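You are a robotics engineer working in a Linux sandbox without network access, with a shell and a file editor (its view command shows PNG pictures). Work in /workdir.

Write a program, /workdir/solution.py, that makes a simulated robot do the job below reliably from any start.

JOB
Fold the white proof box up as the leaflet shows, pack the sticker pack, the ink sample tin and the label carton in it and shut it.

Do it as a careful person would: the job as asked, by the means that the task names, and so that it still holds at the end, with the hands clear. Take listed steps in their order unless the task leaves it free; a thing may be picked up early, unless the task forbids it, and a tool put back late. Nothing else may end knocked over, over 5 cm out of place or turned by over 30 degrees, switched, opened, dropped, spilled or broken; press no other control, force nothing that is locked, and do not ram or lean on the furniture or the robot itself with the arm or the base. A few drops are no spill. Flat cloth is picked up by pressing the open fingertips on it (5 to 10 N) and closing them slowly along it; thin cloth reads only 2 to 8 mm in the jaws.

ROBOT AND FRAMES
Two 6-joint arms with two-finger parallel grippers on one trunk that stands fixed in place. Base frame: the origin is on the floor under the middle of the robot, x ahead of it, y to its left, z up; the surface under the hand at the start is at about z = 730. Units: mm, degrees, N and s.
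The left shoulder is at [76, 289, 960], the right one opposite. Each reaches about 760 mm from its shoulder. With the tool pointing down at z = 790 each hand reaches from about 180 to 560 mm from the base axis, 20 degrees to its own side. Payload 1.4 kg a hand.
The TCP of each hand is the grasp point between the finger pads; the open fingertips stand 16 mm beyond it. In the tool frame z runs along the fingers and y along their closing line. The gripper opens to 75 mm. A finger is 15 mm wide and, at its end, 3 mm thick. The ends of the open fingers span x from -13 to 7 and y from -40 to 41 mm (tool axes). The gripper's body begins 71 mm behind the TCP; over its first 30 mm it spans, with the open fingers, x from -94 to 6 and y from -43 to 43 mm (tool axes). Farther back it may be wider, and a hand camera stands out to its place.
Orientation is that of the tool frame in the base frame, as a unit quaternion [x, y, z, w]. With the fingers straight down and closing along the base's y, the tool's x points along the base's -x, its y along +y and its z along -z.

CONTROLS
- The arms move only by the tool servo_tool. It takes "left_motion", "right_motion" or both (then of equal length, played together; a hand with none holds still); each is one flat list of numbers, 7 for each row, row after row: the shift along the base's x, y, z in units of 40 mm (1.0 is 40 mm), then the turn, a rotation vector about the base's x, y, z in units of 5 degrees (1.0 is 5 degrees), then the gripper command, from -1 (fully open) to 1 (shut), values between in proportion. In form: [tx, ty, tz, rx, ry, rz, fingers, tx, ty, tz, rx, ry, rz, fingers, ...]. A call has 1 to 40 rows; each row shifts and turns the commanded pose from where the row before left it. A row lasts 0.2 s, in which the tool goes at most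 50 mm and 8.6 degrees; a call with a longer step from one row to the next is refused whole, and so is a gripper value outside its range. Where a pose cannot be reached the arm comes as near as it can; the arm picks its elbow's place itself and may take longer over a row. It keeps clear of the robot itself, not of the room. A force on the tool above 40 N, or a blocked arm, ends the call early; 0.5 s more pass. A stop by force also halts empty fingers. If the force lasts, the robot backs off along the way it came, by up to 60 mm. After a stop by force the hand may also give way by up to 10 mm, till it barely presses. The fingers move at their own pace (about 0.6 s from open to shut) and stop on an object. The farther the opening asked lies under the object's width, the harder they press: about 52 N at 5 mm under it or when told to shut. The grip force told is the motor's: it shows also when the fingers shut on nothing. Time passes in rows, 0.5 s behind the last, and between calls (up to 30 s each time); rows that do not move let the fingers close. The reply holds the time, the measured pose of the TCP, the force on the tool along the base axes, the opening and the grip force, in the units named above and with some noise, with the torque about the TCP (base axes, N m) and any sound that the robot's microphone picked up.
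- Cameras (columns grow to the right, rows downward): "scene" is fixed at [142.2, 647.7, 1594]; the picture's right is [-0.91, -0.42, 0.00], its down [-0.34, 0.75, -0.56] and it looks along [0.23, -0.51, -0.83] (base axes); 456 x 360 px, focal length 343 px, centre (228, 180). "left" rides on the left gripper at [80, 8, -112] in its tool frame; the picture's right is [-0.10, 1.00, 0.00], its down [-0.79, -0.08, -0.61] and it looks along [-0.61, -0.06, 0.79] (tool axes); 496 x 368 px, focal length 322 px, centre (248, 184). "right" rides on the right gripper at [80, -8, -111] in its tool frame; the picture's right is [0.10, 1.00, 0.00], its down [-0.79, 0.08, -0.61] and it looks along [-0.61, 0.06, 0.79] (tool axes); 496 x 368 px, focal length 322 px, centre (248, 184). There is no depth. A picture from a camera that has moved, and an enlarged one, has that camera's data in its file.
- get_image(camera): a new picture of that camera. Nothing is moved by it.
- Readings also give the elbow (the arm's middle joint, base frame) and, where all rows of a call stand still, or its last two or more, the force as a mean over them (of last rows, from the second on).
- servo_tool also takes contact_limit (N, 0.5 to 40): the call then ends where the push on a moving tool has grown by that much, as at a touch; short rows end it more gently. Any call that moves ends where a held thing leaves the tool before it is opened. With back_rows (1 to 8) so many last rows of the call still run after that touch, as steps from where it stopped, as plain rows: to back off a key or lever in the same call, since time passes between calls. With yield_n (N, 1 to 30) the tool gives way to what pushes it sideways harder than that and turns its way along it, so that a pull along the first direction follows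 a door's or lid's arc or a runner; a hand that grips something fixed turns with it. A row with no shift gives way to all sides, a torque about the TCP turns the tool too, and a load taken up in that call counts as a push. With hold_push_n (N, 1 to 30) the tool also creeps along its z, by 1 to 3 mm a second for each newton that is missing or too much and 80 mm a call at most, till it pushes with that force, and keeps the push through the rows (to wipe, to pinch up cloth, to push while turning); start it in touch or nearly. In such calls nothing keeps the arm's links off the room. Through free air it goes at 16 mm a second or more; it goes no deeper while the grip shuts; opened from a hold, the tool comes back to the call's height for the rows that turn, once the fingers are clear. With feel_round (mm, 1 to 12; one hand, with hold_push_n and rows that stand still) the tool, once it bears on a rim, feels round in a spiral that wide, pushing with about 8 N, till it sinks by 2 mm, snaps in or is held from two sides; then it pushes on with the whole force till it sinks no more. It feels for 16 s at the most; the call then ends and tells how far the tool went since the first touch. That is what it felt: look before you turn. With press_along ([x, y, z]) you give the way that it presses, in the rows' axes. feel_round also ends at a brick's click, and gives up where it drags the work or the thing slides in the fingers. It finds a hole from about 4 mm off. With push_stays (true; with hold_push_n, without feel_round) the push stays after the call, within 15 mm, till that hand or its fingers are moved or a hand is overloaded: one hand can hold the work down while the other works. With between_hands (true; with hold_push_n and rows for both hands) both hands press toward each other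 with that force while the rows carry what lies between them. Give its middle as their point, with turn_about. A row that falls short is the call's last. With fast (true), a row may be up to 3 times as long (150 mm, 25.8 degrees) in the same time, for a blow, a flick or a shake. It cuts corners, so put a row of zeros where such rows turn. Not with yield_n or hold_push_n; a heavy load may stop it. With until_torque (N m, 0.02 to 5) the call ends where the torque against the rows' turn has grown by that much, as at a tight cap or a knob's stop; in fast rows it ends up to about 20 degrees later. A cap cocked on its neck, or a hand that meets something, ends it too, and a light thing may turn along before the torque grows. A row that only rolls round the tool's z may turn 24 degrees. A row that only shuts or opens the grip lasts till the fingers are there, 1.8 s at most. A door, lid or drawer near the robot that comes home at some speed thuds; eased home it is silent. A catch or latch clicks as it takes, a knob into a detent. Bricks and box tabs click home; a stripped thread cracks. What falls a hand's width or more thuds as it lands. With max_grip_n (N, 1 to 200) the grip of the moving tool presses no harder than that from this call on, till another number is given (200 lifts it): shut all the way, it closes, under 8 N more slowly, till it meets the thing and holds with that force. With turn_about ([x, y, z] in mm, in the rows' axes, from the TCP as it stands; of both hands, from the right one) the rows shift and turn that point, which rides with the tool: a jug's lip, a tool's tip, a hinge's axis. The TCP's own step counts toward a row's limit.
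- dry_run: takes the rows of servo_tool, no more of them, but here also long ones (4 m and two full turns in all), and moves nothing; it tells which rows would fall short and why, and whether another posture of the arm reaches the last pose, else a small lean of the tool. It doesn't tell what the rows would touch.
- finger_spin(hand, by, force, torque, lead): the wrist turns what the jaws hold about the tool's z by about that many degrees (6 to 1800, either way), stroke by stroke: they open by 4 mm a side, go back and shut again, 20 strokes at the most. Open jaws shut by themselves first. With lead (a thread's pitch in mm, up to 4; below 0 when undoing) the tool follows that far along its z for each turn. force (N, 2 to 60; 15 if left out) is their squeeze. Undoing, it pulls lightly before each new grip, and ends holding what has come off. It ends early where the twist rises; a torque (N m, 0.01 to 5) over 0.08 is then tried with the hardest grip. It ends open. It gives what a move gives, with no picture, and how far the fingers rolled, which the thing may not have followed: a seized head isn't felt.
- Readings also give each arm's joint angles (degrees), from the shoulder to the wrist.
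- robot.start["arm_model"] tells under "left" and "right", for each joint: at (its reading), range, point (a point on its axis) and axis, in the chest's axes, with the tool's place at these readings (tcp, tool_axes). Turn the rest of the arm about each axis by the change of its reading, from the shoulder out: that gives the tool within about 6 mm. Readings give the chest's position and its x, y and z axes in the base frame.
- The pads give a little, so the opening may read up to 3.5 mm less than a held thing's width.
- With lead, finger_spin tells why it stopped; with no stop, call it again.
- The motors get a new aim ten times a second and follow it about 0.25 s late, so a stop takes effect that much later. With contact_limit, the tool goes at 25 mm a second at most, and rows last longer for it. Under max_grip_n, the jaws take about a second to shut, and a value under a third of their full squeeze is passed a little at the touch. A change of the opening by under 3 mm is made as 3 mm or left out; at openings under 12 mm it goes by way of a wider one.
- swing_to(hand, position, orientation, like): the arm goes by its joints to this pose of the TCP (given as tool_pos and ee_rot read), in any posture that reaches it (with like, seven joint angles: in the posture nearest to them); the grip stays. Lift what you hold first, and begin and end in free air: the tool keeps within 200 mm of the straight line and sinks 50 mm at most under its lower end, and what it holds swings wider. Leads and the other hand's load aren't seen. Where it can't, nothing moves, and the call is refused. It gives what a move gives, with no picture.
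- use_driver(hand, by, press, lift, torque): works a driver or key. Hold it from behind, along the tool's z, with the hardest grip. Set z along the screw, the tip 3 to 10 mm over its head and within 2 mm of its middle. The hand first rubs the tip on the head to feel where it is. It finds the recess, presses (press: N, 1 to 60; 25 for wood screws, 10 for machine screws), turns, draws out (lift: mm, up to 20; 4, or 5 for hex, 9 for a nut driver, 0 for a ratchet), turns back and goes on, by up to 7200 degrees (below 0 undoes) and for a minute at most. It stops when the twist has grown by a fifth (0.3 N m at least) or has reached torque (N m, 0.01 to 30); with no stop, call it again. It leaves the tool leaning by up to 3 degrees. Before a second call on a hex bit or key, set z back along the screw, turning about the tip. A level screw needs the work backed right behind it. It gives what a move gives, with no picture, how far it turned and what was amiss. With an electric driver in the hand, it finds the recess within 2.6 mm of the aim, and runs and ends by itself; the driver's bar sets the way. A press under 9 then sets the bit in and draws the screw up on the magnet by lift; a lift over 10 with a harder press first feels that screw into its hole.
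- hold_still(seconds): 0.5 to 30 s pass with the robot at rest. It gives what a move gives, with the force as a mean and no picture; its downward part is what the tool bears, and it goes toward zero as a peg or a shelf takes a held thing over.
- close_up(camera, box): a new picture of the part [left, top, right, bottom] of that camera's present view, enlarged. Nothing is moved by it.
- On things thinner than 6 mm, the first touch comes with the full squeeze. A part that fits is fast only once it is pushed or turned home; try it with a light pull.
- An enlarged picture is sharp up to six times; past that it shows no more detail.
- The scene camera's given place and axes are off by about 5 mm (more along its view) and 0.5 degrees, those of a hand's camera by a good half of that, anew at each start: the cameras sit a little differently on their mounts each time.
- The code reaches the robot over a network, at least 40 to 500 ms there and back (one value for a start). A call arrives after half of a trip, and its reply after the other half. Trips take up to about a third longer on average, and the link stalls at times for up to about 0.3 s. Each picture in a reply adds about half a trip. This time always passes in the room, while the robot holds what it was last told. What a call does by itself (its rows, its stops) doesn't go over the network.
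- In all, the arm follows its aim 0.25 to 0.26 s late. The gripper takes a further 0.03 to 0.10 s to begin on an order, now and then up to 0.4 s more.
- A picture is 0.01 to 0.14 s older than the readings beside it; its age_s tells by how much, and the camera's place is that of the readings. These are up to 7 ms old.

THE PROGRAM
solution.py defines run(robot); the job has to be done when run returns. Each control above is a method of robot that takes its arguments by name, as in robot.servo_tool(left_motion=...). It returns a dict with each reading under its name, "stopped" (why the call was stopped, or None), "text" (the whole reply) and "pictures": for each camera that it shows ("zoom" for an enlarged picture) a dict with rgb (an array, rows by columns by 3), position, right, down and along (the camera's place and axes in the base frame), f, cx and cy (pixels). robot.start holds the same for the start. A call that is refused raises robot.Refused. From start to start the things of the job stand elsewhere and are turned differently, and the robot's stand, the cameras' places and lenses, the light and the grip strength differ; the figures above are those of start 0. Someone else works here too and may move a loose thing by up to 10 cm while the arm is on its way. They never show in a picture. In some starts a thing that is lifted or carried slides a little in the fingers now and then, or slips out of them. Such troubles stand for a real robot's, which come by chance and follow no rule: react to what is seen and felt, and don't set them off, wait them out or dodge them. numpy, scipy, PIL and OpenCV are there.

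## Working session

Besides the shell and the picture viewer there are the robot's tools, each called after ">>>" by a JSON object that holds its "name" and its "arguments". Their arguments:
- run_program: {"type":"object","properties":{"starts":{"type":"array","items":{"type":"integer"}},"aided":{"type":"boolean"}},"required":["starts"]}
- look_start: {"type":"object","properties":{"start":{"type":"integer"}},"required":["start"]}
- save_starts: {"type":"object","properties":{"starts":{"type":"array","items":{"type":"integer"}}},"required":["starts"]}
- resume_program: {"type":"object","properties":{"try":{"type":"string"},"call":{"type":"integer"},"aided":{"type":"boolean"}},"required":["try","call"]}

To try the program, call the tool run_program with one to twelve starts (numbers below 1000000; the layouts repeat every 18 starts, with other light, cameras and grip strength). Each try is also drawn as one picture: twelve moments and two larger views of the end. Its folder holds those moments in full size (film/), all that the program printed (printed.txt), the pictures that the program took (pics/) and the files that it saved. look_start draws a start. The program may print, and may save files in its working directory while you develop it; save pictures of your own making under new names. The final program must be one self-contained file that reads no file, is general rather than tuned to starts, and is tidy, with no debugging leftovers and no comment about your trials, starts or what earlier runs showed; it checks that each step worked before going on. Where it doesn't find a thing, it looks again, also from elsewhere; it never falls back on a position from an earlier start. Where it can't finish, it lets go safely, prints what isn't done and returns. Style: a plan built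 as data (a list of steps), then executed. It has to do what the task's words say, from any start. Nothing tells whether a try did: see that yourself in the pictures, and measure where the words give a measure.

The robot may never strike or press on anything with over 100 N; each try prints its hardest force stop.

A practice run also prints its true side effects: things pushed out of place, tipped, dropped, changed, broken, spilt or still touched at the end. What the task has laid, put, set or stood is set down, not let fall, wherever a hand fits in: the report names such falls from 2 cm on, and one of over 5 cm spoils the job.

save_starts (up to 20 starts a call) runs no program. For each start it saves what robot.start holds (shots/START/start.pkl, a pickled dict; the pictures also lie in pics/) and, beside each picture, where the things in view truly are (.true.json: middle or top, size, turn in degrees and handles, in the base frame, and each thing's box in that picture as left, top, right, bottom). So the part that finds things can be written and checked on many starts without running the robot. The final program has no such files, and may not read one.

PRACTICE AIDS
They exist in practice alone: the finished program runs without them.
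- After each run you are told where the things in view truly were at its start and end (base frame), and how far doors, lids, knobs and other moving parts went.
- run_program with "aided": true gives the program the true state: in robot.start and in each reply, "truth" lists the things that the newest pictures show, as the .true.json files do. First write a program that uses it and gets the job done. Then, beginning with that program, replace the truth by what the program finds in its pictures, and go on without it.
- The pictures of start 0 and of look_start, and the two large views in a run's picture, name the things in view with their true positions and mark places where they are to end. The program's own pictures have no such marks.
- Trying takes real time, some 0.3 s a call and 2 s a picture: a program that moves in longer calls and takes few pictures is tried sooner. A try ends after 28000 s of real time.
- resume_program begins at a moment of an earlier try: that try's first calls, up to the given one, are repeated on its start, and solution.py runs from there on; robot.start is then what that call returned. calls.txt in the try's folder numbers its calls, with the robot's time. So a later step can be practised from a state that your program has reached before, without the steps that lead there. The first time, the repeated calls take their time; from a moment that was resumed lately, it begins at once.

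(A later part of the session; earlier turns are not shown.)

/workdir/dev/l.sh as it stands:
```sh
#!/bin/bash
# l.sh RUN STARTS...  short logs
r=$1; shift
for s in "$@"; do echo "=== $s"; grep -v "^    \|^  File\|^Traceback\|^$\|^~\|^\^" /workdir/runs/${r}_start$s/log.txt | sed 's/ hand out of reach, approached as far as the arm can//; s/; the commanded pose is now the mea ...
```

>>> {"name": "run_program", "arguments": {"starts": [11,13,16,0,6,10], "aided": true}}

```text
start 11: the program ran to its end; ended at 1654 s after 1011 calls; force stops 1, the hardest at 47 N; side effects: none; picture: runs/080_start11/film.png
truly, at the start (base frame, mm): white proof box middle [343.0, 19.0, 731.0], turned 6.0 degrees; sticker pack middle [423.0, -231.0, 749.0], turned -158.0 degrees; white proof box inside top [343.0, 20.0, 733.0], turned 6.0 degrees; ink sample tin middle [447.0, -316.0, 753.0], turned -161.0 degrees; label carton middle [485.0, -399.0, 752.0], turned -165.0 degrees; white proof box left side middle [227.0, 6.0, 731.0], turned to 0.0 degrees (shut 90.0, open 0.0); white proof box left front ear middle [239.0, -105.0, 731.0], turned to -0.0 degrees (shut 90.0, open 0.0); white proof box front wall middle [354.0, -93.0, 731.0], turned to -0.0 degrees (shut 90.0, open 0.0); proofs board middle [453.0, -320.0, 737.0], turned -161.0 degrees; white proof box wall top middle [357.0, -121.0, 731.0], turned to -0.0 degrees (shut 90.0, open 0.0); white proof box left back ear middle [216.0, 117.0, 731.0], turned to 0.0 degrees (shut 90.0, open 0.0); white proof box back wall middle [331.0, 130.0, 731.0], turned to -0.0 degrees (shut 90.0, open 0.0); white proof box inner wall middle [360.0, -149.0, 731.0], turned to -0.0 degrees (shut 90.0, open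 0.0); white proof box right side middle [459.0, 31.0, 731.0], turned to 0.0 degrees (shut 90.0, open 0.0); white proof box right front ear middle [470.0, -81.0, 731.0], turned to -0.0 degrees (shut 90.0, open 0.0); white proof box right back ear middle [447.0, 141.0, 731.0], turned to 0.0 degrees (shut 90.0, open 0.0)
truly, at the end (base frame, mm): white proof box middle [400.0, 26.0, 732.0], turned -5.0 degrees; sticker pack middle [423.0, -231.0, 749.0], turned -158.0 degrees; white proof box inside top [401.0, 27.0, 733.0], turned -5.0 degrees; ink sample tin middle [447.0, -316.0, 753.0], turned -161.0 degrees; label carton middle [485.0, -399.0, 752.0], turned -165.0 degrees; white proof box left back ear middle [341.0, 118.0, 760.0], turned to 82.6 degrees (shut 90.0, open 0.0); proofs board middle [453.0, -320.0, 737.0], turned -161.0 degrees; white proof box left side middle [306.0, 33.0, 756.0], turned to 82.7 degrees (shut 90.0, open 0.0); white proof box left front ear middle [328.0, -56.0, 760.0], turned to 81.1 degrees (shut 90.0, open 0.0); white proof box inner wall middle [390.0, -106.0, 785.0], turned to 66.6 degrees (shut 90.0, open 0.0); white proof box back wall middle [410.0, 137.0, 732.0], turned to 0.0 degrees (shut 90.0, open 0.0); white proof box wall top middle [390.0, -106.0, 759.0], turned to 0.7 degrees (shut 90.0, open 0.0); white proof box right back ear middle [477.0, 106.0, 762.0], turned to 83.9 degrees (shut 90.0, open 0.0); white proof box front wall middle [392.0, -82.0, 744.0], turned to 30.9 degrees (shut 90.0, open 0.0); white proof box right side middle [497.0, 18.0, 756.0], turned to 77.1 degrees (shut 90.0, open 0.0); white proof box left lid wing middle [312.0, 255.0, 732.0], turned to 0.1 degrees (shut 90.0, open 0.0)
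truly, parts that move: white proof box left side turns from 90 (shut) to 0 (open) degrees: 0 at the start, 0 to 139.6 on the way, 82.7 at the end; white proof box left front ear turns from 90 (shut) to 0 (open) degrees: -0 at the start, -10.9 to 142.7 on the way, 81.1 at the end; white proof box front wall turns from 90 (shut) to 0 (open) degrees: -0 at the start, -2.7 to 91.1 on the way, 30.9 at the end; white proof box wall top turns from 90 (shut) to 0 (open) degrees: -0 at the start, -0.5 to 14.6 on the way, 0.7 at the end; white proof box left back ear turns from 90 (shut) to 0 (open) degrees: 0 at the start, -11 to 142.7 on the way, 82.6 at the end; white proof box back wall turns from 90 (shut) to 0 (open) degrees: -0 at the start, -0.2 to 0.4 on the way, 0 at the end; white proof box inner wall turns from 90 (shut) to 0 (open) degrees: -0 at the start, -0 to 138.5 on the way, 66.6 at the end; white proof box right side turns from 90 (shut) to 0 (open) degrees: 0 at the start, 0 to 147.7 on the way, 77.1 at the end

start 13: the program ran to its end; ended at 1819 s after 1074 calls; force stops 2, the hardest at 45 N; side effects: none; picture: runs/080_start13/film.png
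truly, at the start (base frame, mm): white proof box middle [362.0, 59.0, 731.0], turned -11.0 degrees; sticker pack middle [306.0, -268.0, 749.0], turned -82.0 degrees; white proof box inside top [362.0, 61.0, 733.0], turned -11.0 degrees; ink sample tin middle [394.0, -265.0, 753.0], turned -85.0 degrees; label carton middle [483.0, -249.0, 752.0], turned -89.0 degrees; white proof box left side middle [247.0, 81.0, 731.0], turned to 0.0 degrees (shut 90.0, open 0.0); proofs board middle [398.0, -260.0, 737.0], turned -85.0 degrees; white proof box left front ear middle [226.0, -29.0, 731.0], turned to -0.0 degrees (shut 90.0, open 0.0); white proof box front wall middle [340.0, -51.0, 731.0], turned to -0.0 degrees (shut 90.0, open 0.0); white proof box inner wall middle [330.0, -106.0, 731.0], turned to -0.0 degrees (shut 90.0, open 0.0); white proof box wall top middle [335.0, -79.0, 731.0], turned to -0.0 degrees (shut 90.0, open 0.0); white proof box left back ear middle [269.0, 190.0, 731.0], turned to 0.0 degrees (shut 90.0, open 0.0); white proof box back wall middle [383.0, 169.0, 731.0], turned to -0.0 degrees (shut 90.0, open 0.0); white proof box right side middle [476.0, 37.0, 731.0], turned to 0.0 degrees (shut 90.0, open 0.0); white proof box right front ear middle [455.0, -74.0, 731.0], turned to -0.0 degrees (shut 90.0, open 0.0); white proof box right back ear middle [497.0, 146.0, 731.0], turned to 0.0 degrees (shut 90.0, open 0.0)
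truly, at the end (base frame, mm): white proof box middle [415.0, 215.0, 732.0], turned -10.0 degrees; sticker pack middle [306.0, -268.0, 749.0], turned -82.0 degrees; white proof box inside top [415.0, 217.0, 733.0], turned -10.0 degrees; ink sample tin middle [394.0, -265.0, 753.0], turned -85.0 degrees; label carton middle [483.0, -249.0, 752.0], turned -89.0 degrees; white proof box inner wall middle [395.0, 103.0, 803.0], turned to 42.3 degrees (shut 90.0, open 0.0); white proof box front wall middle [397.0, 116.0, 752.0], turned to 55.2 degrees (shut 90.0, open 0.0); white proof box right front ear middle [468.0, 117.0, 762.0], turned to 82.2 degrees (shut 90.0, open 0.0); white proof box left front ear middle [331.0, 143.0, 763.0], turned to 84.8 degrees (shut 90.0, open 0.0); proofs board middle [398.0, -260.0, 737.0], turned -85.0 degrees; white proof box right side middle [511.0, 198.0, 756.0], turned to 76.9 degrees (shut 90.0, open 0.0); white proof box left side middle [319.0, 232.0, 756.0], turned to 75.0 degrees (shut 90.0, open 0.0); white proof box right back ear middle [499.0, 289.0, 762.0], turned to 82.2 degrees (shut 90.0, open 0.0); white proof box left back ear middle [360.0, 314.0, 763.0], turned to 81.7 degrees (shut 90.0, open 0.0); white proof box back wall middle [435.0, 325.0, 731.0], turned to -0.0 degrees (shut 90.0, open 0.0); box leaflet middle [733.0, 126.0, 863.0], turned -105.0 degrees
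truly, parts that move: white proof box left side turns from 90 (shut) to 0 (open) degrees: 0 at the start, 0 to 135.8 on the way, 75 at the end; white proof box left front ear turns from 90 (shut) to 0 (open) degrees: -0 at the start, -3.3 to 142.2 on the way, 84.8 at the end; white proof box front wall turns from 90 (shut) to 0 (open) degrees: -0 at the start, -1.9 to 97 on the way, 55.2 at the end; white proof box inner wall turns from 90 (shut) to 0 (open) degrees: -0 at the start, -0 to 76.6 on the way, 42.3 at the end; white proof box wall top turns from 90 (shut) to 0 (open) degrees: -0 at the start, -3.2 to 15.7 on the way, 2.8 at the end; white proof box left back ear turns from 90 (shut) to 0 (open) degrees: 0 at the start, -3.3 to 142.2 on the way, 81.7 at the end; white proof box back wall turns from 90 (shut) to 0 (open) degrees: -0 at the start, -0.3 to 0.7 on the way, -0 at the end; white proof box right side turns from 90 (shut) to 0 (open) degrees: 0 at the start, 0 to 135.2 on the way, 76.9 at the end

start 16: the program ran to its end; ended at 1683 s after 1054 calls; force stops 0; side effects: proof box right dust is still touched; picture: runs/080_start16/film.png
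truly, at the start (base frame, mm): white proof box middle [454.0, 100.0, 731.0], turned -12.0 degrees; sticker pack middle [530.0, -173.0, 749.0], turned -135.0 degrees; white proof box inside top [454.0, 102.0, 733.0], turned -12.0 degrees; ink sample tin middle [585.0, -242.0, 753.0], turned -138.0 degrees; label carton middle [651.0, -303.0, 752.0], turned -142.0 degrees; white proof box left side middle [339.0, 123.0, 731.0], turned to 0.0 degrees (shut 90.0, open 0.0); white proof box left front ear middle [317.0, 13.0, 731.0], turned to -0.0 degrees (shut 90.0, open 0.0); white proof box left back ear middle [362.0, 232.0, 731.0], turned to 0.0 degrees (shut 90.0, open 0.0); white proof box inner wall middle [420.0, -65.0, 731.0], turned to -0.0 degrees (shut 90.0, open 0.0); white proof box front wall middle [431.0, -9.0, 731.0], turned to -0.0 degrees (shut 90.0, open 0.0); white proof box wall top middle [425.0, -37.0, 731.0], turned to -0.0 degrees (shut 90.0, open 0.0); white proof box back wall middle [476.0, 210.0, 731.0], turned to -0.0 degrees (shut 90.0, open 0.0); white proof box left lid wing middle [394.0, 338.0, 731.0], turned to 0.0 degrees (shut 90.0, open 0.0); white proof box right side middle [568.0, 77.0, 731.0], turned to 0.0 degrees (shut 90.0, open 0.0); proofs board middle [592.0, -242.0, 737.0], turned -138.0 degrees; white proof box right front ear middle [545.0, -34.0, 731.0], turned to -0.0 degrees (shut 90.0, open 0.0)
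truly, at the end (base frame, mm): white proof box middle [164.0, -234.0, 101.0], turned 163.0 degrees; sticker pack middle [530.0, -173.0, 749.0], turned -135.0 degrees; white proof box inside top [163.0, -232.0, 100.0], turned 163.0 degrees; ink sample tin middle [585.0, -242.0, 753.0], turned -138.0 degrees; label carton middle [651.0, -303.0, 752.0], turned -142.0 degrees; proofs board middle [592.0, -242.0, 737.0], turned -138.0 degrees
truly, parts that move: white proof box left side turns from 90 (shut) to 0 (open) degrees: 0 at the start, 0 to 139.2 on the way, 87.3 at the end; white proof box left front ear turns from 90 (shut) to 0 (open) degrees: -0 at the start, -9.6 to 142.2 on the way, 87.8 at the end; white proof box left back ear turns from 90 (shut) to 0 (open) degrees: 0 at the start, -9.6 to 142 on the way, 83.2 at the end; white proof box inner wall turns from 90 (shut) to 0 (open) degrees: -0 at the start, -0 to 125.6 on the way, 83.5 at the end; white proof box front wall turns from 90 (shut) to 0 (open) degrees: -0 at the start, -1.6 to 90.6 on the way, 72.6 at the end; white proof box wall top turns from 90 (shut) to 0 (open) degrees: -0 at the start, -0.2 to 55.2 on the way, 33.9 at the end; white proof box back wall turns from 90 (shut) to 0 (open) degrees: -0 at the start, -0.6 to 2.1 on the way, 2.1 at the end; white proof box left lid wing turns from 90 (shut) to 0 (open) degrees: 0 at the start, 0 to 0.2 on the way, 0.2 at the end

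start 0: the program ran to its end; ended at 2044 s after 1076 calls; force stops 0; side effects: none; picture: runs/080_start0/film.png
truly, at the start (base frame, mm): white proof box middle [344.0, 166.0, 731.0], turned 32.0 degrees; sticker pack middle [461.0, -77.0, 749.0], turned -172.0 degrees; white proof box inside top [343.0, 167.0, 733.0], turned 32.0 degrees; ink sample tin middle [464.0, -165.0, 753.0], turned -175.0 degrees; label carton middle [480.0, -254.0, 752.0], turned -179.0 degrees; white proof box left front ear middle [305.0, 9.0, 731.0], turned to -0.0 degrees (shut 90.0, open 0.0); white proof box left side middle [245.0, 104.0, 731.0], turned to 0.0 degrees (shut 90.0, open 0.0); white proof box front wall middle [403.0, 71.0, 731.0], turned to -0.0 degrees (shut 90.0, open 0.0); proofs board middle [469.0, -170.0, 737.0], turned -175.0 degrees; white proof box wall top middle [418.0, 47.0, 731.0], turned to -0.0 degrees (shut 90.0, open 0.0); white proof box inner wall middle [433.0, 23.0, 731.0], turned to -0.0 degrees (shut 90.0, open 0.0); white proof box left back ear middle [186.0, 198.0, 731.0], turned to 0.0 degrees (shut 90.0, open 0.0); white proof box back wall middle [285.0, 260.0, 731.0], turned to -0.0 degrees (shut 90.0, open 0.0); white proof box right front ear middle [502.0, 132.0, 731.0], turned to -0.0 degrees (shut 90.0, open 0.0); white proof box right side middle [443.0, 228.0, 731.0], turned to -0.0 degrees (shut 90.0, open 0.0); white proof box right back ear middle [384.0, 322.0, 731.0], turned to 0.0 degrees (shut 90.0, open 0.0)
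truly, at the end (base frame, mm): white proof box middle [331.0, -283.0, 744.0], turned 4.0 degrees; sticker pack middle [461.0, -78.0, 749.0], turned -172.0 degrees; white proof box inside top [330.0, -282.0, 746.0], turned 4.0 degrees; ink sample tin middle [464.0, -166.0, 753.0], turned -175.0 degrees; label carton middle [481.0, -255.0, 752.0], turned -179.0 degrees; white proof box inner wall middle [332.0, -378.0, 794.0], turned to 77.6 degrees (shut 90.0, open 0.0); white proof box wall top middle [335.0, -402.0, 785.0], turned to 37.2 degrees (shut 90.0, open 0.0); white proof box front wall middle [336.0, -386.0, 763.0], turned to 51.6 degrees (shut 90.0, open 0.0); white proof box right front ear middle [397.0, -364.0, 777.0], turned to 85.8 degrees (shut 90.0, open 0.0); white proof box right side middle [419.0, -277.0, 781.0], turned to 88.1 degrees (shut 90.0, open 0.0); white proof box left back ear middle [255.0, -202.0, 764.0], turned to 82.1 degrees (shut 90.0, open 0.0); white proof box right back ear middle [385.0, -192.0, 779.0], turned to 80.7 degrees (shut 90.0, open 0.0); white proof box back wall middle [322.0, -172.0, 745.0], turned to 0.7 degrees (shut 90.0, open 0.0); white proof box lid flap middle [306.0, 36.0, 748.0], turned to 0.3 degrees (shut 90.0, open 0.0); proofs board middle [469.0, -171.0, 737.0], turned -175.0 degrees; white proof box lid middle [314.0, -66.0, 747.0], turned to -0.8 degrees (shut 90.0, open 0.0)
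truly, parts that move: white proof box left front ear turns from 90 (shut) to 0 (open) degrees: -0 at the start, -8.3 to 142.6 on the way, 84.8 at the end; white proof box left side turns from 90 (shut) to 0 (open) degrees: 0 at the start, 0 to 140.1 on the way, 84.4 at the end; white proof box front wall turns from 90 (shut) to 0 (open) degrees: -0 at the start, -0.8 to 90.6 on the way, 51.6 at the end; white proof box wall top turns from 90 (shut) to 0 (open) degrees: -0 at the start, -0.4 to 70 on the way, 37.2 at the end; white proof box inner wall turns from 90 (shut) to 0 (open) degrees: -0 at the start, -0 to 134.3 on the way, 77.6 at the end; white proof box left back ear turns from 90 (shut) to 0 (open) degrees: 0 at the start, -8.6 to 142.6 on the way, 82.1 at the end; white proof box back wall turns from 90 (shut) to 0 (open) degrees: -0 at the start, -0.7 to 1.7 on the way, 0.7 at the end; white proof box right front ear turns from 90 (shut) to 0 (open) degrees: -0 at the start, -26.5 to 142.1 on the way, 85.8 at the end

start 6: the program ran to its end; ended at 2070 s after 1350 calls; force stops 2, the hardest at 40 N; side effects: none; picture: runs/080_start6/film.png
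truly, at the start (base frame, mm): white proof box middle [366.0, 137.0, 731.0], turned 0.0 degrees; sticker pack middle [417.0, -124.0, 749.0], turned -167.0 degrees; white proof box inside top [366.0, 138.0, 733.0], turned 0.0 degrees; ink sample tin middle [428.0, -211.0, 753.0], turned -170.0 degrees; label carton middle [453.0, -298.0, 752.0], turned -174.0 degrees; white proof box left front ear middle [250.0, 24.0, 731.0], turned to -0.0 degrees (shut 90.0, open 0.0); white proof box left side middle [250.0, 137.0, 731.0], turned to 0.0 degrees (shut 90.0, open 0.0); white proof box front wall middle [366.0, 25.0, 731.0], turned to -0.0 degrees (shut 90.0, open 0.0); white proof box wall top middle [366.0, -3.0, 731.0], turned to -0.0 degrees (shut 90.0, open 0.0); white proof box inner wall middle [366.0, -31.0, 731.0], turned to -0.0 degrees (shut 90.0, open 0.0); white proof box left back ear middle [250.0, 248.0, 731.0], turned to 0.0 degrees (shut 90.0, open 0.0); white proof box back wall middle [367.0, 249.0, 731.0], turned to -0.0 degrees (shut 90.0, open 0.0); white proof box right front ear middle [483.0, 24.0, 731.0], turned to -0.0 degrees (shut 90.0, open 0.0); white proof box right side middle [483.0, 137.0, 731.0], turned to 0.0 degrees (shut 90.0, open 0.0); white proof box right back ear middle [483.0, 248.0, 731.0], turned to 0.0 degrees (shut 90.0, open 0.0); white proof box left lid wing middle [260.0, 358.0, 731.0], turned to 0.0 degrees (shut 90.0, open 0.0)
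truly, at the end (base frame, mm): white proof box middle [325.0, -253.0, 752.0], turned 10.0 degrees; sticker pack middle [417.0, -124.0, 749.0], turned -167.0 degrees; white proof box inside top [325.0, -252.0, 754.0], turned 10.0 degrees; label carton middle [453.0, -298.0, 752.0], turned -174.0 degrees; white proof box inner wall middle [333.0, -351.0, 806.0], turned to 74.1 degrees (shut 90.0, open 0.0); white proof box wall top middle [339.0, -372.0, 793.0], turned to 30.4 degrees (shut 90.0, open 0.0); white proof box front wall middle [340.0, -355.0, 771.0], turned to 50.7 degrees (shut 90.0, open 0.0); white proof box right side middle [412.0, -238.0, 794.0], turned to 84.3 degrees (shut 90.0, open 0.0); white proof box left back ear middle [238.0, -181.0, 769.0], turned to 82.9 degrees (shut 90.0, open 0.0); white proof box right back ear middle [369.0, -157.0, 793.0], turned to 81.1 degrees (shut 90.0, open 0.0); white proof box back wall middle [305.0, -143.0, 753.0], turned to 0.1 degrees (shut 90.0, open 0.0); proofs board middle [434.0, -215.0, 737.0], turned -170.0 degrees; white proof box lid flap middle [267.0, 62.0, 755.0], turned to 0.4 degrees (shut 90.0, open 0.0); white proof box right lid wing middle [388.0, -17.0, 774.0], turned to 0.2 degrees (shut 90.0, open 0.0); white proof box lid middle [286.0, -39.0, 754.0], turned to -0.1 degrees (shut 90.0, open 0.0); white proof box left lid wing middle [182.0, -54.0, 735.0], turned to 1.6 degrees (shut 90.0, open 0.0)
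truly, parts that move: white proof box left front ear turns from 90 (shut) to 0 (open) degrees: -0 at the start, -1.9 to 142.1 on the way, 84.6 at the end; white proof box left side turns from 90 (shut) to 0 (open) degrees: 0 at the start, 0 to 135.3 on the way, 80.6 at the end; white proof box front wall turns from 90 (shut) to 0 (open) degrees: -0 at the start, -2.6 to 90.6 on the way, 50.7 at the end; white proof box wall top turns from 90 (shut) to 0 (open) degrees: -0 at the start, -0.3 to 57.8 on the way, 30.4 at the end; white proof box inner wall turns from 90 (shut) to 0 (open) degrees: -0 at the start, -0.2 to 128.5 on the way, 74.1 at the end; white proof box left back ear turns from 90 (shut) to 0 (open) degrees: 0 at the start, -1.8 to 142.5 on the way, 82.9 at the end; white proof box back wall turns from 90 (shut) to 0 (open) degrees: -0 at the start, -0.1 to 1.5 on the way, 0.1 at the end; white proof box right front ear turns from 90 (shut) to 0 (open) degrees: -0 at the start, -10.2 to 142.1 on the way, 84.7 at the end

start 10: the program ran to its end; ended at 2034 s after 1242 calls; force stops 0; side effects: none; picture: runs/080_start10/film.png
truly, at the start (base frame, mm): white proof box middle [382.0, 142.0, 731.0], turned 3.0 degrees; sticker pack middle [514.0, -198.0, 749.0], turned 161.0 degrees; white proof box inside top [382.0, 144.0, 733.0], turned 3.0 degrees; ink sample tin middle [476.0, -277.0, 753.0], turned 158.0 degrees; label carton middle [450.0, -364.0, 752.0], turned 154.0 degrees; white proof box left front ear middle [272.0, 23.0, 731.0], turned to -0.0 degrees (shut 90.0, open 0.0); white proof box left side middle [265.0, 135.0, 731.0], turned to -0.0 degrees (shut 90.0, open 0.0); white proof box front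 wall middle [389.0, 31.0, 731.0], turned to -0.0 degrees (shut 90.0, open 0.0); white proof box wall top middle [390.0, 3.0, 731.0], turned to -0.0 degrees (shut 90.0, open 0.0); white proof box inner wall middle [392.0, -25.0, 731.0], turned to -0.0 degrees (shut 90.0, open 0.0); white proof box left back ear middle [259.0, 246.0, 731.0], turned to 0.0 degrees (shut 90.0, open 0.0); white proof box right front ear middle [505.0, 37.0, 731.0], turned to -0.0 degrees (shut 90.0, open 0.0); white proof box back wall middle [375.0, 254.0, 731.0], turned to -0.0 degrees (shut 90.0, open 0.0); white proof box right side middle [498.0, 150.0, 731.0], turned to 0.0 degrees (shut 90.0, open 0.0); white proof box right back ear middle [491.0, 261.0, 731.0], turned to 0.0 degrees (shut 90.0, open 0.0); white proof box left lid wing middle [262.0, 357.0, 731.0], turned to 0.0 degrees (shut 90.0, open 0.0)
truly, at the end (base frame, mm): white proof box middle [484.0, -265.0, 770.0], turned -99.0 degrees; white proof box inside top [486.0, -266.0, 772.0], turned -99.0 degrees; label carton middle [450.0, -364.0, 752.0], turned 154.0 degrees; white proof box wall top middle [372.0, -248.0, 825.0], turned to 27.0 degrees (shut 90.0, open 0.0); white proof box inner wall middle [394.0, -251.0, 839.0], turned to 70.7 degrees (shut 90.0, open 0.0); white proof box right front ear middle [392.0, -317.0, 808.0], turned to 84.7 degrees (shut 90.0, open 0.0); white proof box front wall middle [385.0, -250.0, 801.0], turned to 51.3 degrees (shut 90.0, open 0.0); white proof box right side middle [472.0, -359.0, 795.0], turned to 83.3 degrees (shut 90.0, open 0.0); proofs board middle [479.0, -284.0, 737.0], turned 158.0 degrees; white proof box left side middle [501.0, -172.0, 795.0], turned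 to 81.7 degrees (shut 90.0, open 0.0); white proof box right back ear middle [563.0, -346.0, 789.0], turned to 79.8 degrees (shut 90.0, open 0.0); white proof box left back ear middle [583.0, -212.0, 790.0], turned to 81.2 degrees (shut 90.0, open 0.0); white proof box back wall middle [594.0, -283.0, 758.0], turned to -0.9 degrees (shut 90.0, open 0.0); white proof box right lid wing middle [685.0, -404.0, 745.0], turned to 0.7 degrees (shut 90.0, open 0.0)
truly, parts that move: white proof box left front ear turns from 90 (shut) to 0 (open) degrees: -0 at the start, -2.4 to 141.3 on the way, 84.4 at the end; white proof box left side turns from 90 (shut) to 0 (open) degrees: -0 at the start, -0 to 134.3 on the way, 81.7 at the end; white proof box front wall turns from 90 (shut) to 0 (open) degrees: -0 at the start, -3.6 to 92.8 on the way, 51.3 at the end; white proof box wall top turns from 90 (shut) to 0 (open) degrees: -0 at the start, -0.4 to 51.6 on the way, 27 at the end; white proof box inner wall turns from 90 (shut) to 0 (open) degrees: -0 at the start, -0.1 to 124.3 on the way, 70.7 at the end; white proof box left back ear turns from 90 (shut) to 0 (open) degrees: 0 at the start, -0.3 to 142.2 on the way, 81.2 at the end; white proof box right front ear turns from 90 (shut) to 0 (open) degrees: -0 at the start, -5 to 141.7 on the way, 84.7 at the end; white proof box back wall turns from 90 (shut) to 0 (open) degrees: -0 at the start, -2.4 to 1.5 on the way, -0.9 at the end
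```

```bash
cd /workdir; for s in 0 6 10 16; do N=80 W=140 dev/l.sh 080 $s | grep -v "^ route" | sed 's/ e\[[^]]*\]//' | awk '/^== .* 3 /{f=1} f&&n++<16 || !f' ; done | grep -v "^blank\|^ p2" | cut -c1-125
```

```text
=== 0
== 118 t197 0 find the blank and map the table
 ratchet[0,1,52] p30 [352. 163.6 32.2] s0.97
 ratchet[20,1,52] p32 [351.8 162.1 32. ] s0.96
 !! 178 ratchet<fold_up stopped in row 2 (left hand): the held thing left the tool
 ratchet[-20,1,52] p34 [349. 161.6 32.1] s0.97 RS=14(14)
 ratchet[-20,1,52] p36 [345.1 159.4 31.7] s0.85 RS=37(38)
 ratchet[-20,1,52] p38 [340.6 158.8 31.4] s0.87
 ratchet[40,1,52] p40 [339. 158.1 31.4] s0.87
 ratchet[-40,1,52] p42 [338.2 157.5 31.1] s0.86
 ratchet[0,1,46] p44 [337.3 157. 31. ] s0.87
 ratchet[20,1,46] p46 [337. 157.6 31. ] s0.86
 ratchet[-20,1,46] p48 [334.1 156.6 30.8] s0.86
 ratchet[40,1,46] p50 [330.8 155.3 30.8] s0.88
 ratchet[-40,1,46] p52 [330.9 156.2 30.6] s0.88 RS=55(55)
PRINT Once more, since the right side does not stay up
== 360 t614 trouble
 ratchet[-40,1,46] p54 [331.1 154.5 30.5] s0.87
 slide[0,0] p55 [362.8 182.8 33.8] s0.94
 roll[0,1,148] p57 [360.9 181.4 33.7] s0.75 RS=88(88) RFE=-2(-12) RBE=-1(-13)
== 397 t698 1 stand the right side up
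 carry[1,0,1,0] p58 [379.9 198.2 30.6] s0.87 RFE=-2(-12) RBE=-1(-13)
 ratchet[20,-1,52] p60 [380.3 197.4 30.5] s0.85 LS=4(4) RFE=-3(-12) RBE=0(-13)
 ratchet[0,-1,52] p62 [379.3 196.7 30.4] s0.84 RFE=-3(-12) RBE=1(-13)
 ratchet[40,-1,46] p64 [378.3 196. 30.4] s0.85 RFE=-3(-12) RBE=1(-13)
 ratchet[20,-1,46] p66 [378.3 195.4 30.4] s0.84 RFE=-3(-12) RBE=1(-13)
 ratchet[40,-1,52] p68 [379.8 196.8 30.7] s0.80 LS=28(28) RFE=-3(-12) RBE=1(-13)
 ratchet[40,-1,52] p70 [378.7 196. 30.8] s0.79 RFE=-3(-12) RBE=1(-13)
 ratchet[0,-1,46] p72 [378.4 195.8 30.8] s0.81 RFE=-3(-12) RBE=1(-13)
 ratchet[-20,-1,52] p74 [376.7 194.7 30.9] s0.79 RFE=-3(-12) RBE=1(-13)
 ratchet[20,-1,52] p76 [376.7 194.4 30.9] s0.77 RFE=-3(-12) RBE=1(-13)
 ratchet[40,-1,40] p78 [377.9 195.2 31.4] s0.79 RFE=-3(-12) RBE=1(-13)
 ratchet[20,-1,40] p80 [375.4 193.5 31.1] s0.83 LS=57(57) RFE=-3(-12) RBE=1(-13)
 !! 640 roll<fold_up the left forearm leant on something, up to 14 N
 !! 641 wait<roll the left forearm leant on something, up to 15 N
 !! 642 roll<fold_up the left forearm leant on something, up to 15 N
 roll[20,-1,146] p82 [375.1 193.6 31.5] s0.81 LS=84(84) RFE=-3(-12) RBE=2(-13)
PRINT Once more, since the left side does not stay up
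== 650 t1154 trouble
 roll[20,-1,146] p84 [376.1 193.8 31.7] s0.71 RFE=-2(-12) RBE=1(-13)
 carry[1,0,1,0] p85 [397.3 215.8 22.3] s0.77 RFE=-2(-12) RBE=0(-13)
 lay[-20,-1] p87 [400.1 218. 22.9] s0.83 RFE=-3(-12) RBE=1(-13)
== 689 t1240 2 stand the left side up
 carry[0,0,-1,0] p88 [400.1 242.7 8.2] s0.75 RFE=-3(-12) RBE=1(-13)
 roll_ear[-1,0,88] p90 [399. 242.1 8.4] s0.73 RFE=-2(-12) LBE=82(82) RBE=0(-13)
 roll_ear[-1,0,84] p92 [399.2 241.8 8.4] s0.76 RFE=-3(-12) RBE=80(81)
 roll_ear[1,-10,84] p94 [400.1 242.9 8.2] s0.76 LFE=82(81) RFE=-3(-12)
 roll_ear[1,0,84] p96 [400.1 243.6 8.2] s0.80 RFE=81(81)
== 793 t1500 3 turn the four ears in
 ratchet[-15,-1,37] p98 [400.6 245.4 8.7] s0.78 IW=16(14) RFE=85(85)
 ratchet[0,-1,23] p100 [400.5 244.6 8.7] s0.86
 ratchet[0,-1,22] p102 [400. 245.4 9. ] s0.84
 ratchet[0,-1,21] p104 [399.8 244.8 8.9] s0.81
 roll_front[30,-1] p105 [399.8 243.7 8.1] s0.66 WT=60(53)
PRINT Once more, since the box is not to be made out
== 1010 t1860 trouble
 !! 1014 leave<attempt heard: thud
PRINT Once more, since the box is not to be made out
== 1032 t1920 trouble
PRINT Once more, since the box is not to be made out
== 1054 t1981 trouble
prog.Trouble: the box is not to be made out
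end 1076 t2044
=== 6
 ratchet[0,1,46] p46 [335. 138.7 -0.6] s0.87
 ratchet[-20,1,46] p48 [332.5 139.5 -0.8] s0.83
 ratchet[20,1,46] p50 [328.4 140.2 -1. ] s0.84
 slide[0,0] p51 [347.6 220.5 -0.4] s0.93
 ratchet[-40,1,46] p53 [344.9 220.8 -0.8] s0.89
PRINT Once more, since the right side does not stay up
== 368 t534 trouble
 ratchet[-40,1,46] p55 [344. 220.6 -1. ] s0.91
 slide[0,0] p56 [353.6 248.2 -0.6] s0.95
 ratchet[0,-1,46] p58 [350.6 248.6 -0.7] s0.89
 ratchet[20,-1,46] p60 [347.8 248.9 -0.8] s0.91
 !! 437 ratchet<fold_up stopped in row 2 (left hand): the arm was blocked (hand on something outside)
 ratchet[-20,-1,46] p62 [337.5 247.3 -0.7] s0.83 RS=46(46)
 slide[0,0] p63 [356.3 254.2 0.6] s0.91
 roll[-40,1,140] p65 [363.4 252.3 -0.6] s0.79 RS=82(84)
== 473 t706 1 stand the right side up
 carry[1,0,1,0] p66 [400. 259.1 6.8] s0.91
 ratchet[-40,-1,46] p68 [402.5 257.5 7. ] s0.87 LS=25(25)
 ratchet[20,1,46] p70 [402.4 256.6 6.8] s0.87 LS=35(35)
 ratchet[0,1,46] p72 [402.2 256.5 6.8] s0.84 LS=42(41)
 !! 577 ratchet<fold_up stopped in row 3 (left hand): the force on the tool passed its limit at 40 N
 ratchet[0,1,46] p74 [400.2 256.5 6.6] s0.83 LW=5(0)
 !! 593 ratchet<fold_up stopped in row 3 (left hand): the force on the tool passed its limit at 40 N
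 ratchet[20,1,46] p76 [398.2 255.8 6.2] s0.83
 ratchet[-40,-1,46] p78 [397.4 256.1 6.2] s0.84 LW=5(0)
 ratchet[-20,-1,46] p80 [398. 255.5 6.2] s0.84 LW=6(0)
 !! 645 ratchet<fold_up stopped in row 2 (left hand): the held thing left the tool
 ratchet[-20,1,46] p82 [398.2 254.1 6.1] s0.84 LW=6(0)
 ratchet[0,-1,46] p84 [396.4 254.3 5.9] s0.84 LW=6(0)
 !! 678 ratchet<fold_up stopped in row 2 (left hand): the held thing left the tool
 ratchet[0,1,52] p86 [393.4 252.5 5.7] s0.84 LW=6(0)
 !! 697 ratchet<fold_up stopped in row 1 (left hand): the held thing left the tool
 ratchet[-20,1,52] p88 [394. 252. 5.8] s0.83 LW=6(0)
 ratchet[-40,1,52] p90 [393.6 252. 5.8] s0.83 LW=6(0)
PRINT Once more, since the left side does not stay up
== 723 t1067 trouble
 ratchet[-40,1,52] p92 [392.1 253.1 5.9] s0.85 LW=6(0)
 carry[1,0,-1,0] p93 [399.5 223. 15. ] s0.87 LW=6(0)
 ratchet[0,-1,40] p95 [401.3 223.1 15. ] s0.82 LW=6(0)
 !! 770 ratchet<fold_up stopped in row 2 (left hand): the held thing left the tool
 ratchet[-20,-1,40] p97 [402. 225. 14.9] s0.83 LW=6(0)
 ratchet[20,-1,40] p99 [402. 224.7 14.9] s0.82 LW=6(0)
 ratchet[-40,-1,52] p101 [403.3 223.7 15. ] s0.83 LW=6(0)
 ratchet[-40,-1,40] p103 [402.4 222.9 14.7] s0.83 LS=53(52) LW=5(0)
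 roll[-40,-1,134] p105 [398.2 223.8 15.3] s0.87 LS=80(78) LW=5(0)
 lay[-40,-1] p107 [398.9 222.9 15.3] s0.85 LW=5(0)
== 871 t1320 2 stand the left side up
 carry[0,0,-1,0] p108 [395.6 259.1 7.4] s0.83 IW=-4(0)
 roll_ear[-1,0,88] p110 [394.3 259.2 7.6] s0.83 IW=-4(0) LBE=83(83)
 roll_ear[-1,-10,88] p112 [394.9 259.1 7.2] s0.81 RS=84(84) RBE=81(81)
 roll_ear[1,-10,84] p114 [394.1 259.3 7.6] s0.79 LFE=82(81)
 roll_ear[1,0,84] p116 [394.5 260.9 7.6] s0.79 RFE=82(81)
== 971 t1548 3 turn the four ears in
 ratchet[-15,-1,37] p118 [397.5 261.6 7.7] s0.74
 ratchet[0,-1,37] p120 [394.5 263. 8.1] s0.79
 ratchet[15,-1,37] p122 [395.1 263.1 8.1] s0.77
 ratchet[-15,-1,37] p124 [395.3 263.7 8. ] s0.79
 ratchet[0,-1,37] p126 [395.7 264.1 8. ] s0.78
 ratchet[15,-1,37] p128 [395.1 268.5 8. ] s0.74 IW=-5(0)
 ratchet[-15,-1,37] p130 [396.2 269.8 7.7] s0.83
 !! 1130 ratchet<fold_up stopped in row 2 (left hand): the held thing left the tool
 ratchet[0,-1,37] p132 [395.5 274. 7.5] s0.84 IW=2(6) RFE=85(85)
 ratchet[0,-1,35] p134 [394.6 277.5 7.8] s0.83 IW=11(19)
 ratchet[0,-1,27] p136 [394.7 281.6 7.8] s0.83 IW=22(24)
 !! 1261 settle<track stopped in row 1 (right hand): the held thing left the tool
 why peer<look [330. 0. -5. -20.] ik,room,trunk,other [31.5 96. 42.1 31.1] [0 0 0 0]
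PRINT Once more, since the left hand does not reach
== 1275 t1904 trouble
=== 10
 !! 1136 track<roll_front hardest press of base, trunk or arm so far: 44 N
 !! 1137 track<roll_front hardest press of base, trunk or arm so far: 44 N
 !! 1138 settle<track hardest press of base, trunk or arm so far: 44 N
 !! 1139 settle<track hardest press of base, trunk or arm so far: 44 N
 !! 1140 settle<track hardest press of base, trunk or arm so far: 44 N
 !! 1141 track<roll_front hardest press of base, trunk or arm so far: 44 N
 !! 1142 settle<track hardest press of base, trunk or arm so far: 44 N
 !! 1143 settle<track hardest press of base, trunk or arm so far: 44 N
 !! 1144 settle<track hardest press of base, trunk or arm so far: 44 N
 !! 1145 track<roll_front hardest press of base, trunk or arm so far: 44 N
 !! 1146 settle<track hardest press of base, trunk or arm so far: 44 N
 !! 1147 settle<track hardest press of base, trunk or arm so far: 44 N
 !! 1148 settle<track hardest press of base, trunk or arm so far: 44 N
 !! 1149 track<roll_front hardest press of base, trunk or arm so far: 44 N
 !! 1150 settle<track hardest press of base, trunk or arm so far: 44 N
 !! 1151 settle<track hardest press of base, trunk or arm so far: 44 N
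 !! 1152 settle<track hardest press of base, trunk or arm so far: 44 N
 !! 1153 track<roll_front hardest press of base, trunk or arm so far: 44 N
 !! 1154 settle<track hardest press of base, trunk or arm so far: 44 N
 !! 1155 settle<track hardest press of base, trunk or arm so far: 44 N
 !! 1156 settle<track hardest press of base, trunk or arm so far: 44 N
 !! 1157 track<roll_front hardest press of base, trunk or arm so far: 44 N
 !! 1158 settle<track hardest press of base, trunk or arm so far: 44 N
 !! 1159 settle<track hardest press of base, trunk or arm so far: 44 N stopped in row 1 (right hand): the held thing left the
 !! 1160 settle<track hardest press of base, trunk or arm so far: 44 N
 !! 1161 let_go<lock_front hardest press of base, trunk or arm so far: 44 N
 why peer<look [330. -30. -20. -20.] ik,room,trunk,other [36.1 96. 32.8 39.2] [0 0 0 0]
PRINT Once more, since the left hand does not reach
== 1173 t1876 trouble
 !! 1174 leave<attempt left: row 4 (row 4: joint 4 at its end (1 is at the shoulder); short by 16.0 mm and 2.0 degrees) harde
 !! 1175 travel<park left: row 1 (row 1: joint 4 at its end (1 is at the shoulder); short by 34.0 mm and 5.0 degrees) hardest
 !! 1176 anchor<travel hardest press of base, trunk or arm so far: 44 N
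 !! 1177 travel<park hardest press of base, trunk or arm so far: 44 N
 !! 1178 leave<attempt hardest press of base, trunk or arm so far: 44 N
 !! 1179 let_go<leave hardest press of base, trunk or arm so far: 44 N
 !! 1180 travel<park hardest press of base, trunk or arm so far: 44 N
 !! 1181 anchor<travel hardest press of base, trunk or arm so far: 44 N
 !! 1182 travel<park hardest press of base, trunk or arm so far: 44 N
 !! 1184 travel<view hardest press of base, trunk or arm so far: 44 N
 !! 1185 wait<view hardest press of base, trunk or arm so far: 44 N
 !! 1188 travel<view hardest press of base, trunk or arm so far: 44 N
 !! 1189 wait<view hardest press of base, trunk or arm so far: 44 N
 !! 1192 travel<view hardest press of base, trunk or arm so far: 44 N
 !! 1193 wait<view hardest press of base, trunk or arm so far: 44 N
 !! 1196 travel<view hardest press of base, trunk or arm so far: 44 N
 !! 1197 wait<view hardest press of base, trunk or arm so far: 44 N
PRINT Once more, since the box is not to be made out
== 1198 t1925 trouble
 !! 1199 leave<attempt hardest press of base, trunk or arm so far: 44 N
 !! 1200 let_go<leave hardest press of base, trunk or arm so far: 44 N
 !! 1201 travel<park hardest press of base, trunk or arm so far: 44 N
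 !! 1202 leave<attempt hardest press of base, trunk or arm so far: 44 N
 !! 1203 let_go<leave hardest press of base, trunk or arm so far: 44 N
 !! 1204 travel<park hardest press of base, trunk or arm so far: 44 N
 !! 1206 travel<view hardest press of base, trunk or arm so far: 44 N
 !! 1207 wait<view hardest press of base, trunk or arm so far: 44 N
 !! 1210 travel<view hardest press of base, trunk or arm so far: 44 N
 !! 1211 wait<view hardest press of base, trunk or arm so far: 44 N
 !! 1214 travel<view hardest press of base, trunk or arm so far: 44 N
 !! 1215 wait<view hardest press of base, trunk or arm so far: 44 N
 !! 1218 travel<view hardest press of base, trunk or arm so far: 44 N
 !! 1219 wait<view hardest press of base, trunk or arm so far: 44 N
PRINT Once more, since the box is not to be made out
== 1220 t1981 trouble
 !! 1221 leave<attempt hardest press of base, trunk or arm so far: 44 N
 !! 1222 let_go<leave hardest press of base, trunk or arm so far: 44 N
 !! 1223 travel<park hardest press of base, trunk or arm so far: 44 N
 !! 1224 leave<attempt hardest press of base, trunk or arm so far: 44 N
 !! 1225 let_go<leave hardest press of base, trunk or arm so far: 44 N
 !! 1226 travel<park hardest press of base, trunk or arm so far: 44 N
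 !! 1228 travel<view hardest press of base, trunk or arm so far: 44 N
 !! 1229 wait<view hardest press of base, trunk or arm so far: 44 N
 !! 1232 travel<view hardest press of base, trunk or arm so far: 44 N
 !! 1233 wait<view hardest press of base, trunk or arm so far: 44 N
 !! 1236 travel<view hardest press of base, trunk or arm so far: 44 N
 !! 1237 wait<view hardest press of base, trunk or arm so far: 44 N
 !! 1240 travel<view hardest press of base, trunk or arm so far: 44 N
 !! 1241 wait<view hardest press of base, trunk or arm so far: 44 N
prog.Trouble: the box is not to be made out
end 1242 t2034
=== 16
== 118 t166 0 find the blank and map the table
 slide[0,0] p29 [396.5 226.9 -17.3] s0.85
 slide[0,0] p30 [383. 233.7 -18.1] s0.95
 ratchet[0,-1,52] p32 [382.2 234.3 -18.5] s0.96 RS=4(5)
 ratchet[20,-1,52] p34 [378.1 236.5 -18.1] s0.96
 ratchet[-20,-1,52] p36 [374.8 238.5 -18.2] s0.97
 ratchet[0,1,52] p38 [373. 239.3 -18.2] s0.96
 !! 239 ratchet<fold_up stopped in row 2 (left hand): the arm was blocked
 ratchet[40,-1,52] p40 [375. 237.1 -17.8] s0.96 RS=21(23)
 !! 268 ratchet<fold_up stopped in row 2 (left hand): the arm was blocked (hand on something outside)
 ratchet[40,-1,52] p42 [372.7 237.7 -17.8] s0.96 RS=34(36)
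 ratchet[40,-1,52] p44 [371.9 237.3 -17.6] s0.96
 ratchet[20,1,52] p46 [372.9 238. -17.5] s0.96
 ratchet[-20,1,52] p48 [370.9 238.8 -17.8] s0.96
 ratchet[-40,-1,52] p50 [369.3 238.3 -18.2] s0.96 RS=32(36)
 ratchet[40,1,52] p52 [366.4 239.8 -18.2] s0.94 RS=32(36)
 ratchet[0,-1,46] p54 [365.8 240.4 -18.2] s0.88 RS=36(36)
PRINT Once more, since the right side does not stay up
== 375 t535 trouble
 ratchet[0,-1,46] p56 [364.7 240.1 -18.1] s0.89
 slide[0,0] p57 [378.8 272.1 -17.6] s0.95
 ratchet[-40,1,52] p59 [378. 272.5 -17.9] s0.97 RS=32(36)
 ratchet[20,-1,46] p61 [377.7 271.6 -17.9] s0.96 RS=31(36)
 ratchet[-20,-1,46] p63 [376.3 272. -17.9] s0.97
 ratchet[40,-1,46] p65 [377.2 271.8 -17.8] s0.97 RS=32(36)
 ratchet[0,1,46] p67 [378.2 272.5 -17.8] s0.96 RS=32(36)
 !! 502 ratchet<fold_up stopped in row 2 (left hand): the arm was blocked
 ratchet[-40,-1,46] p69 [373. 273. -18.6] s0.78 RS=51(54)
 roll[-20,-1,148] p71 [383.3 273.1 -18.3] s0.82 RS=89(88) RFE=-1(-13) RBE=1(-13)
== 530 t777 1 stand the right side up
 carry[1,0,1,0] p72 [398.3 279.3 -21.7] s0.81 RFE=-1(-13) RBE=0(-13)
 !! 547 ratchet<fold_up left: row 5 (row 5: the arm would meet the robot's body; short by 4.0 mm and 1.0 degrees)
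 ratchet[0,-1,52] p74 [399.6 279.3 -22.1] s0.80 LS=28(28) RBE=0(-13)
 !! 575 ratchet<fold_up left: row 8 (row 8: the arm would meet the robot's body; short by 7.0 mm and 1.0 degrees)
 !! 588 ratchet<fold_up stopped in row 2 (left hand): the held thing left the tool
 ratchet[0,-1,52] p76 [406.4 276.5 -21.9] s0.68 LS=51(55) RS=84(76) RBE=1(-13)
 roll[0,-1,137] p78 [404.8 276.3 -22.1] s0.86 LS=80(80) RS=81(76) RBE=1(-13)
 lay[0,-1] p80 [405.7 276.6 -22.1] s0.88 RBE=1(-13)
 lay[0,-1] p82 [406.2 276.3 -22.1] s0.87 RBE=2(-13)
== 650 t1013 2 stand the left side up
 roll_ear[-1,0,84] p84 [405.1 275. -22. ] s0.80 RFE=1(-13) LBE=84(83) RBE=2(-13)
 roll_ear[-1,0,84] p86 [405.6 274.7 -22.1] s0.81 RS=86(84) RFE=0(-13) RBE=82(82)
 roll_ear[1,0,88] p88 [405.4 276.5 -22.1] s0.82 LFE=82(81) RFE=0(-13)
 roll_ear[1,10,88] p90 [407.5 275.9 -23.5] s0.81 RFE=77(78)
== 750 t1235 3 turn the four ears in
 ratchet[-15,-1,35] p92 [412.5 277.6 -24.2] s0.74 RS=89(88) IW=9(14)
 ratchet[0,-1,29] p94 [414.2 281.1 -24.3] s0.71 IW=14(21)
 ratchet[0,-1,25] p96 [415.3 285.5 -24.2] s0.70 IW=20(24)
 ratchet[0,-1,20] p98 [416.9 288.5 -24.1] s0.70 IW=19(24)
 ratchet[0,-1,21] p100 [418.3 293. -24. ] s0.70
 carry[0,0,1,0] p101 [419.8 239.8 -8. ] s0.78
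 !! 962 settle<track stopped in row 1 (right hand): the held thing left the tool
 roll_front[30,-1] p102 [417.9 236. -8.5] s0.78 WT=60(55)
 why lock_front<attempt [270. -10. 20.] ik,room,trunk,other [15.4 46.8 31.8 19.5] [0 1 3 2]
PRINT Once more, since the left hand does not reach
== 985 t1531 trouble
 !! 986 leave<attempt left: row 3 (row 3: joint 4 at its end (1 is at the shoulder); short by 16.0 mm and 2.0 degrees)
 !! 987 travel<park left: row 1 (row 1: joint 4 at its end (1 is at the shoulder); short by 50.0 mm and 7.0 degrees)
PRINT Once more, since the box is not to be made out
== 1010 t1579 trouble
```

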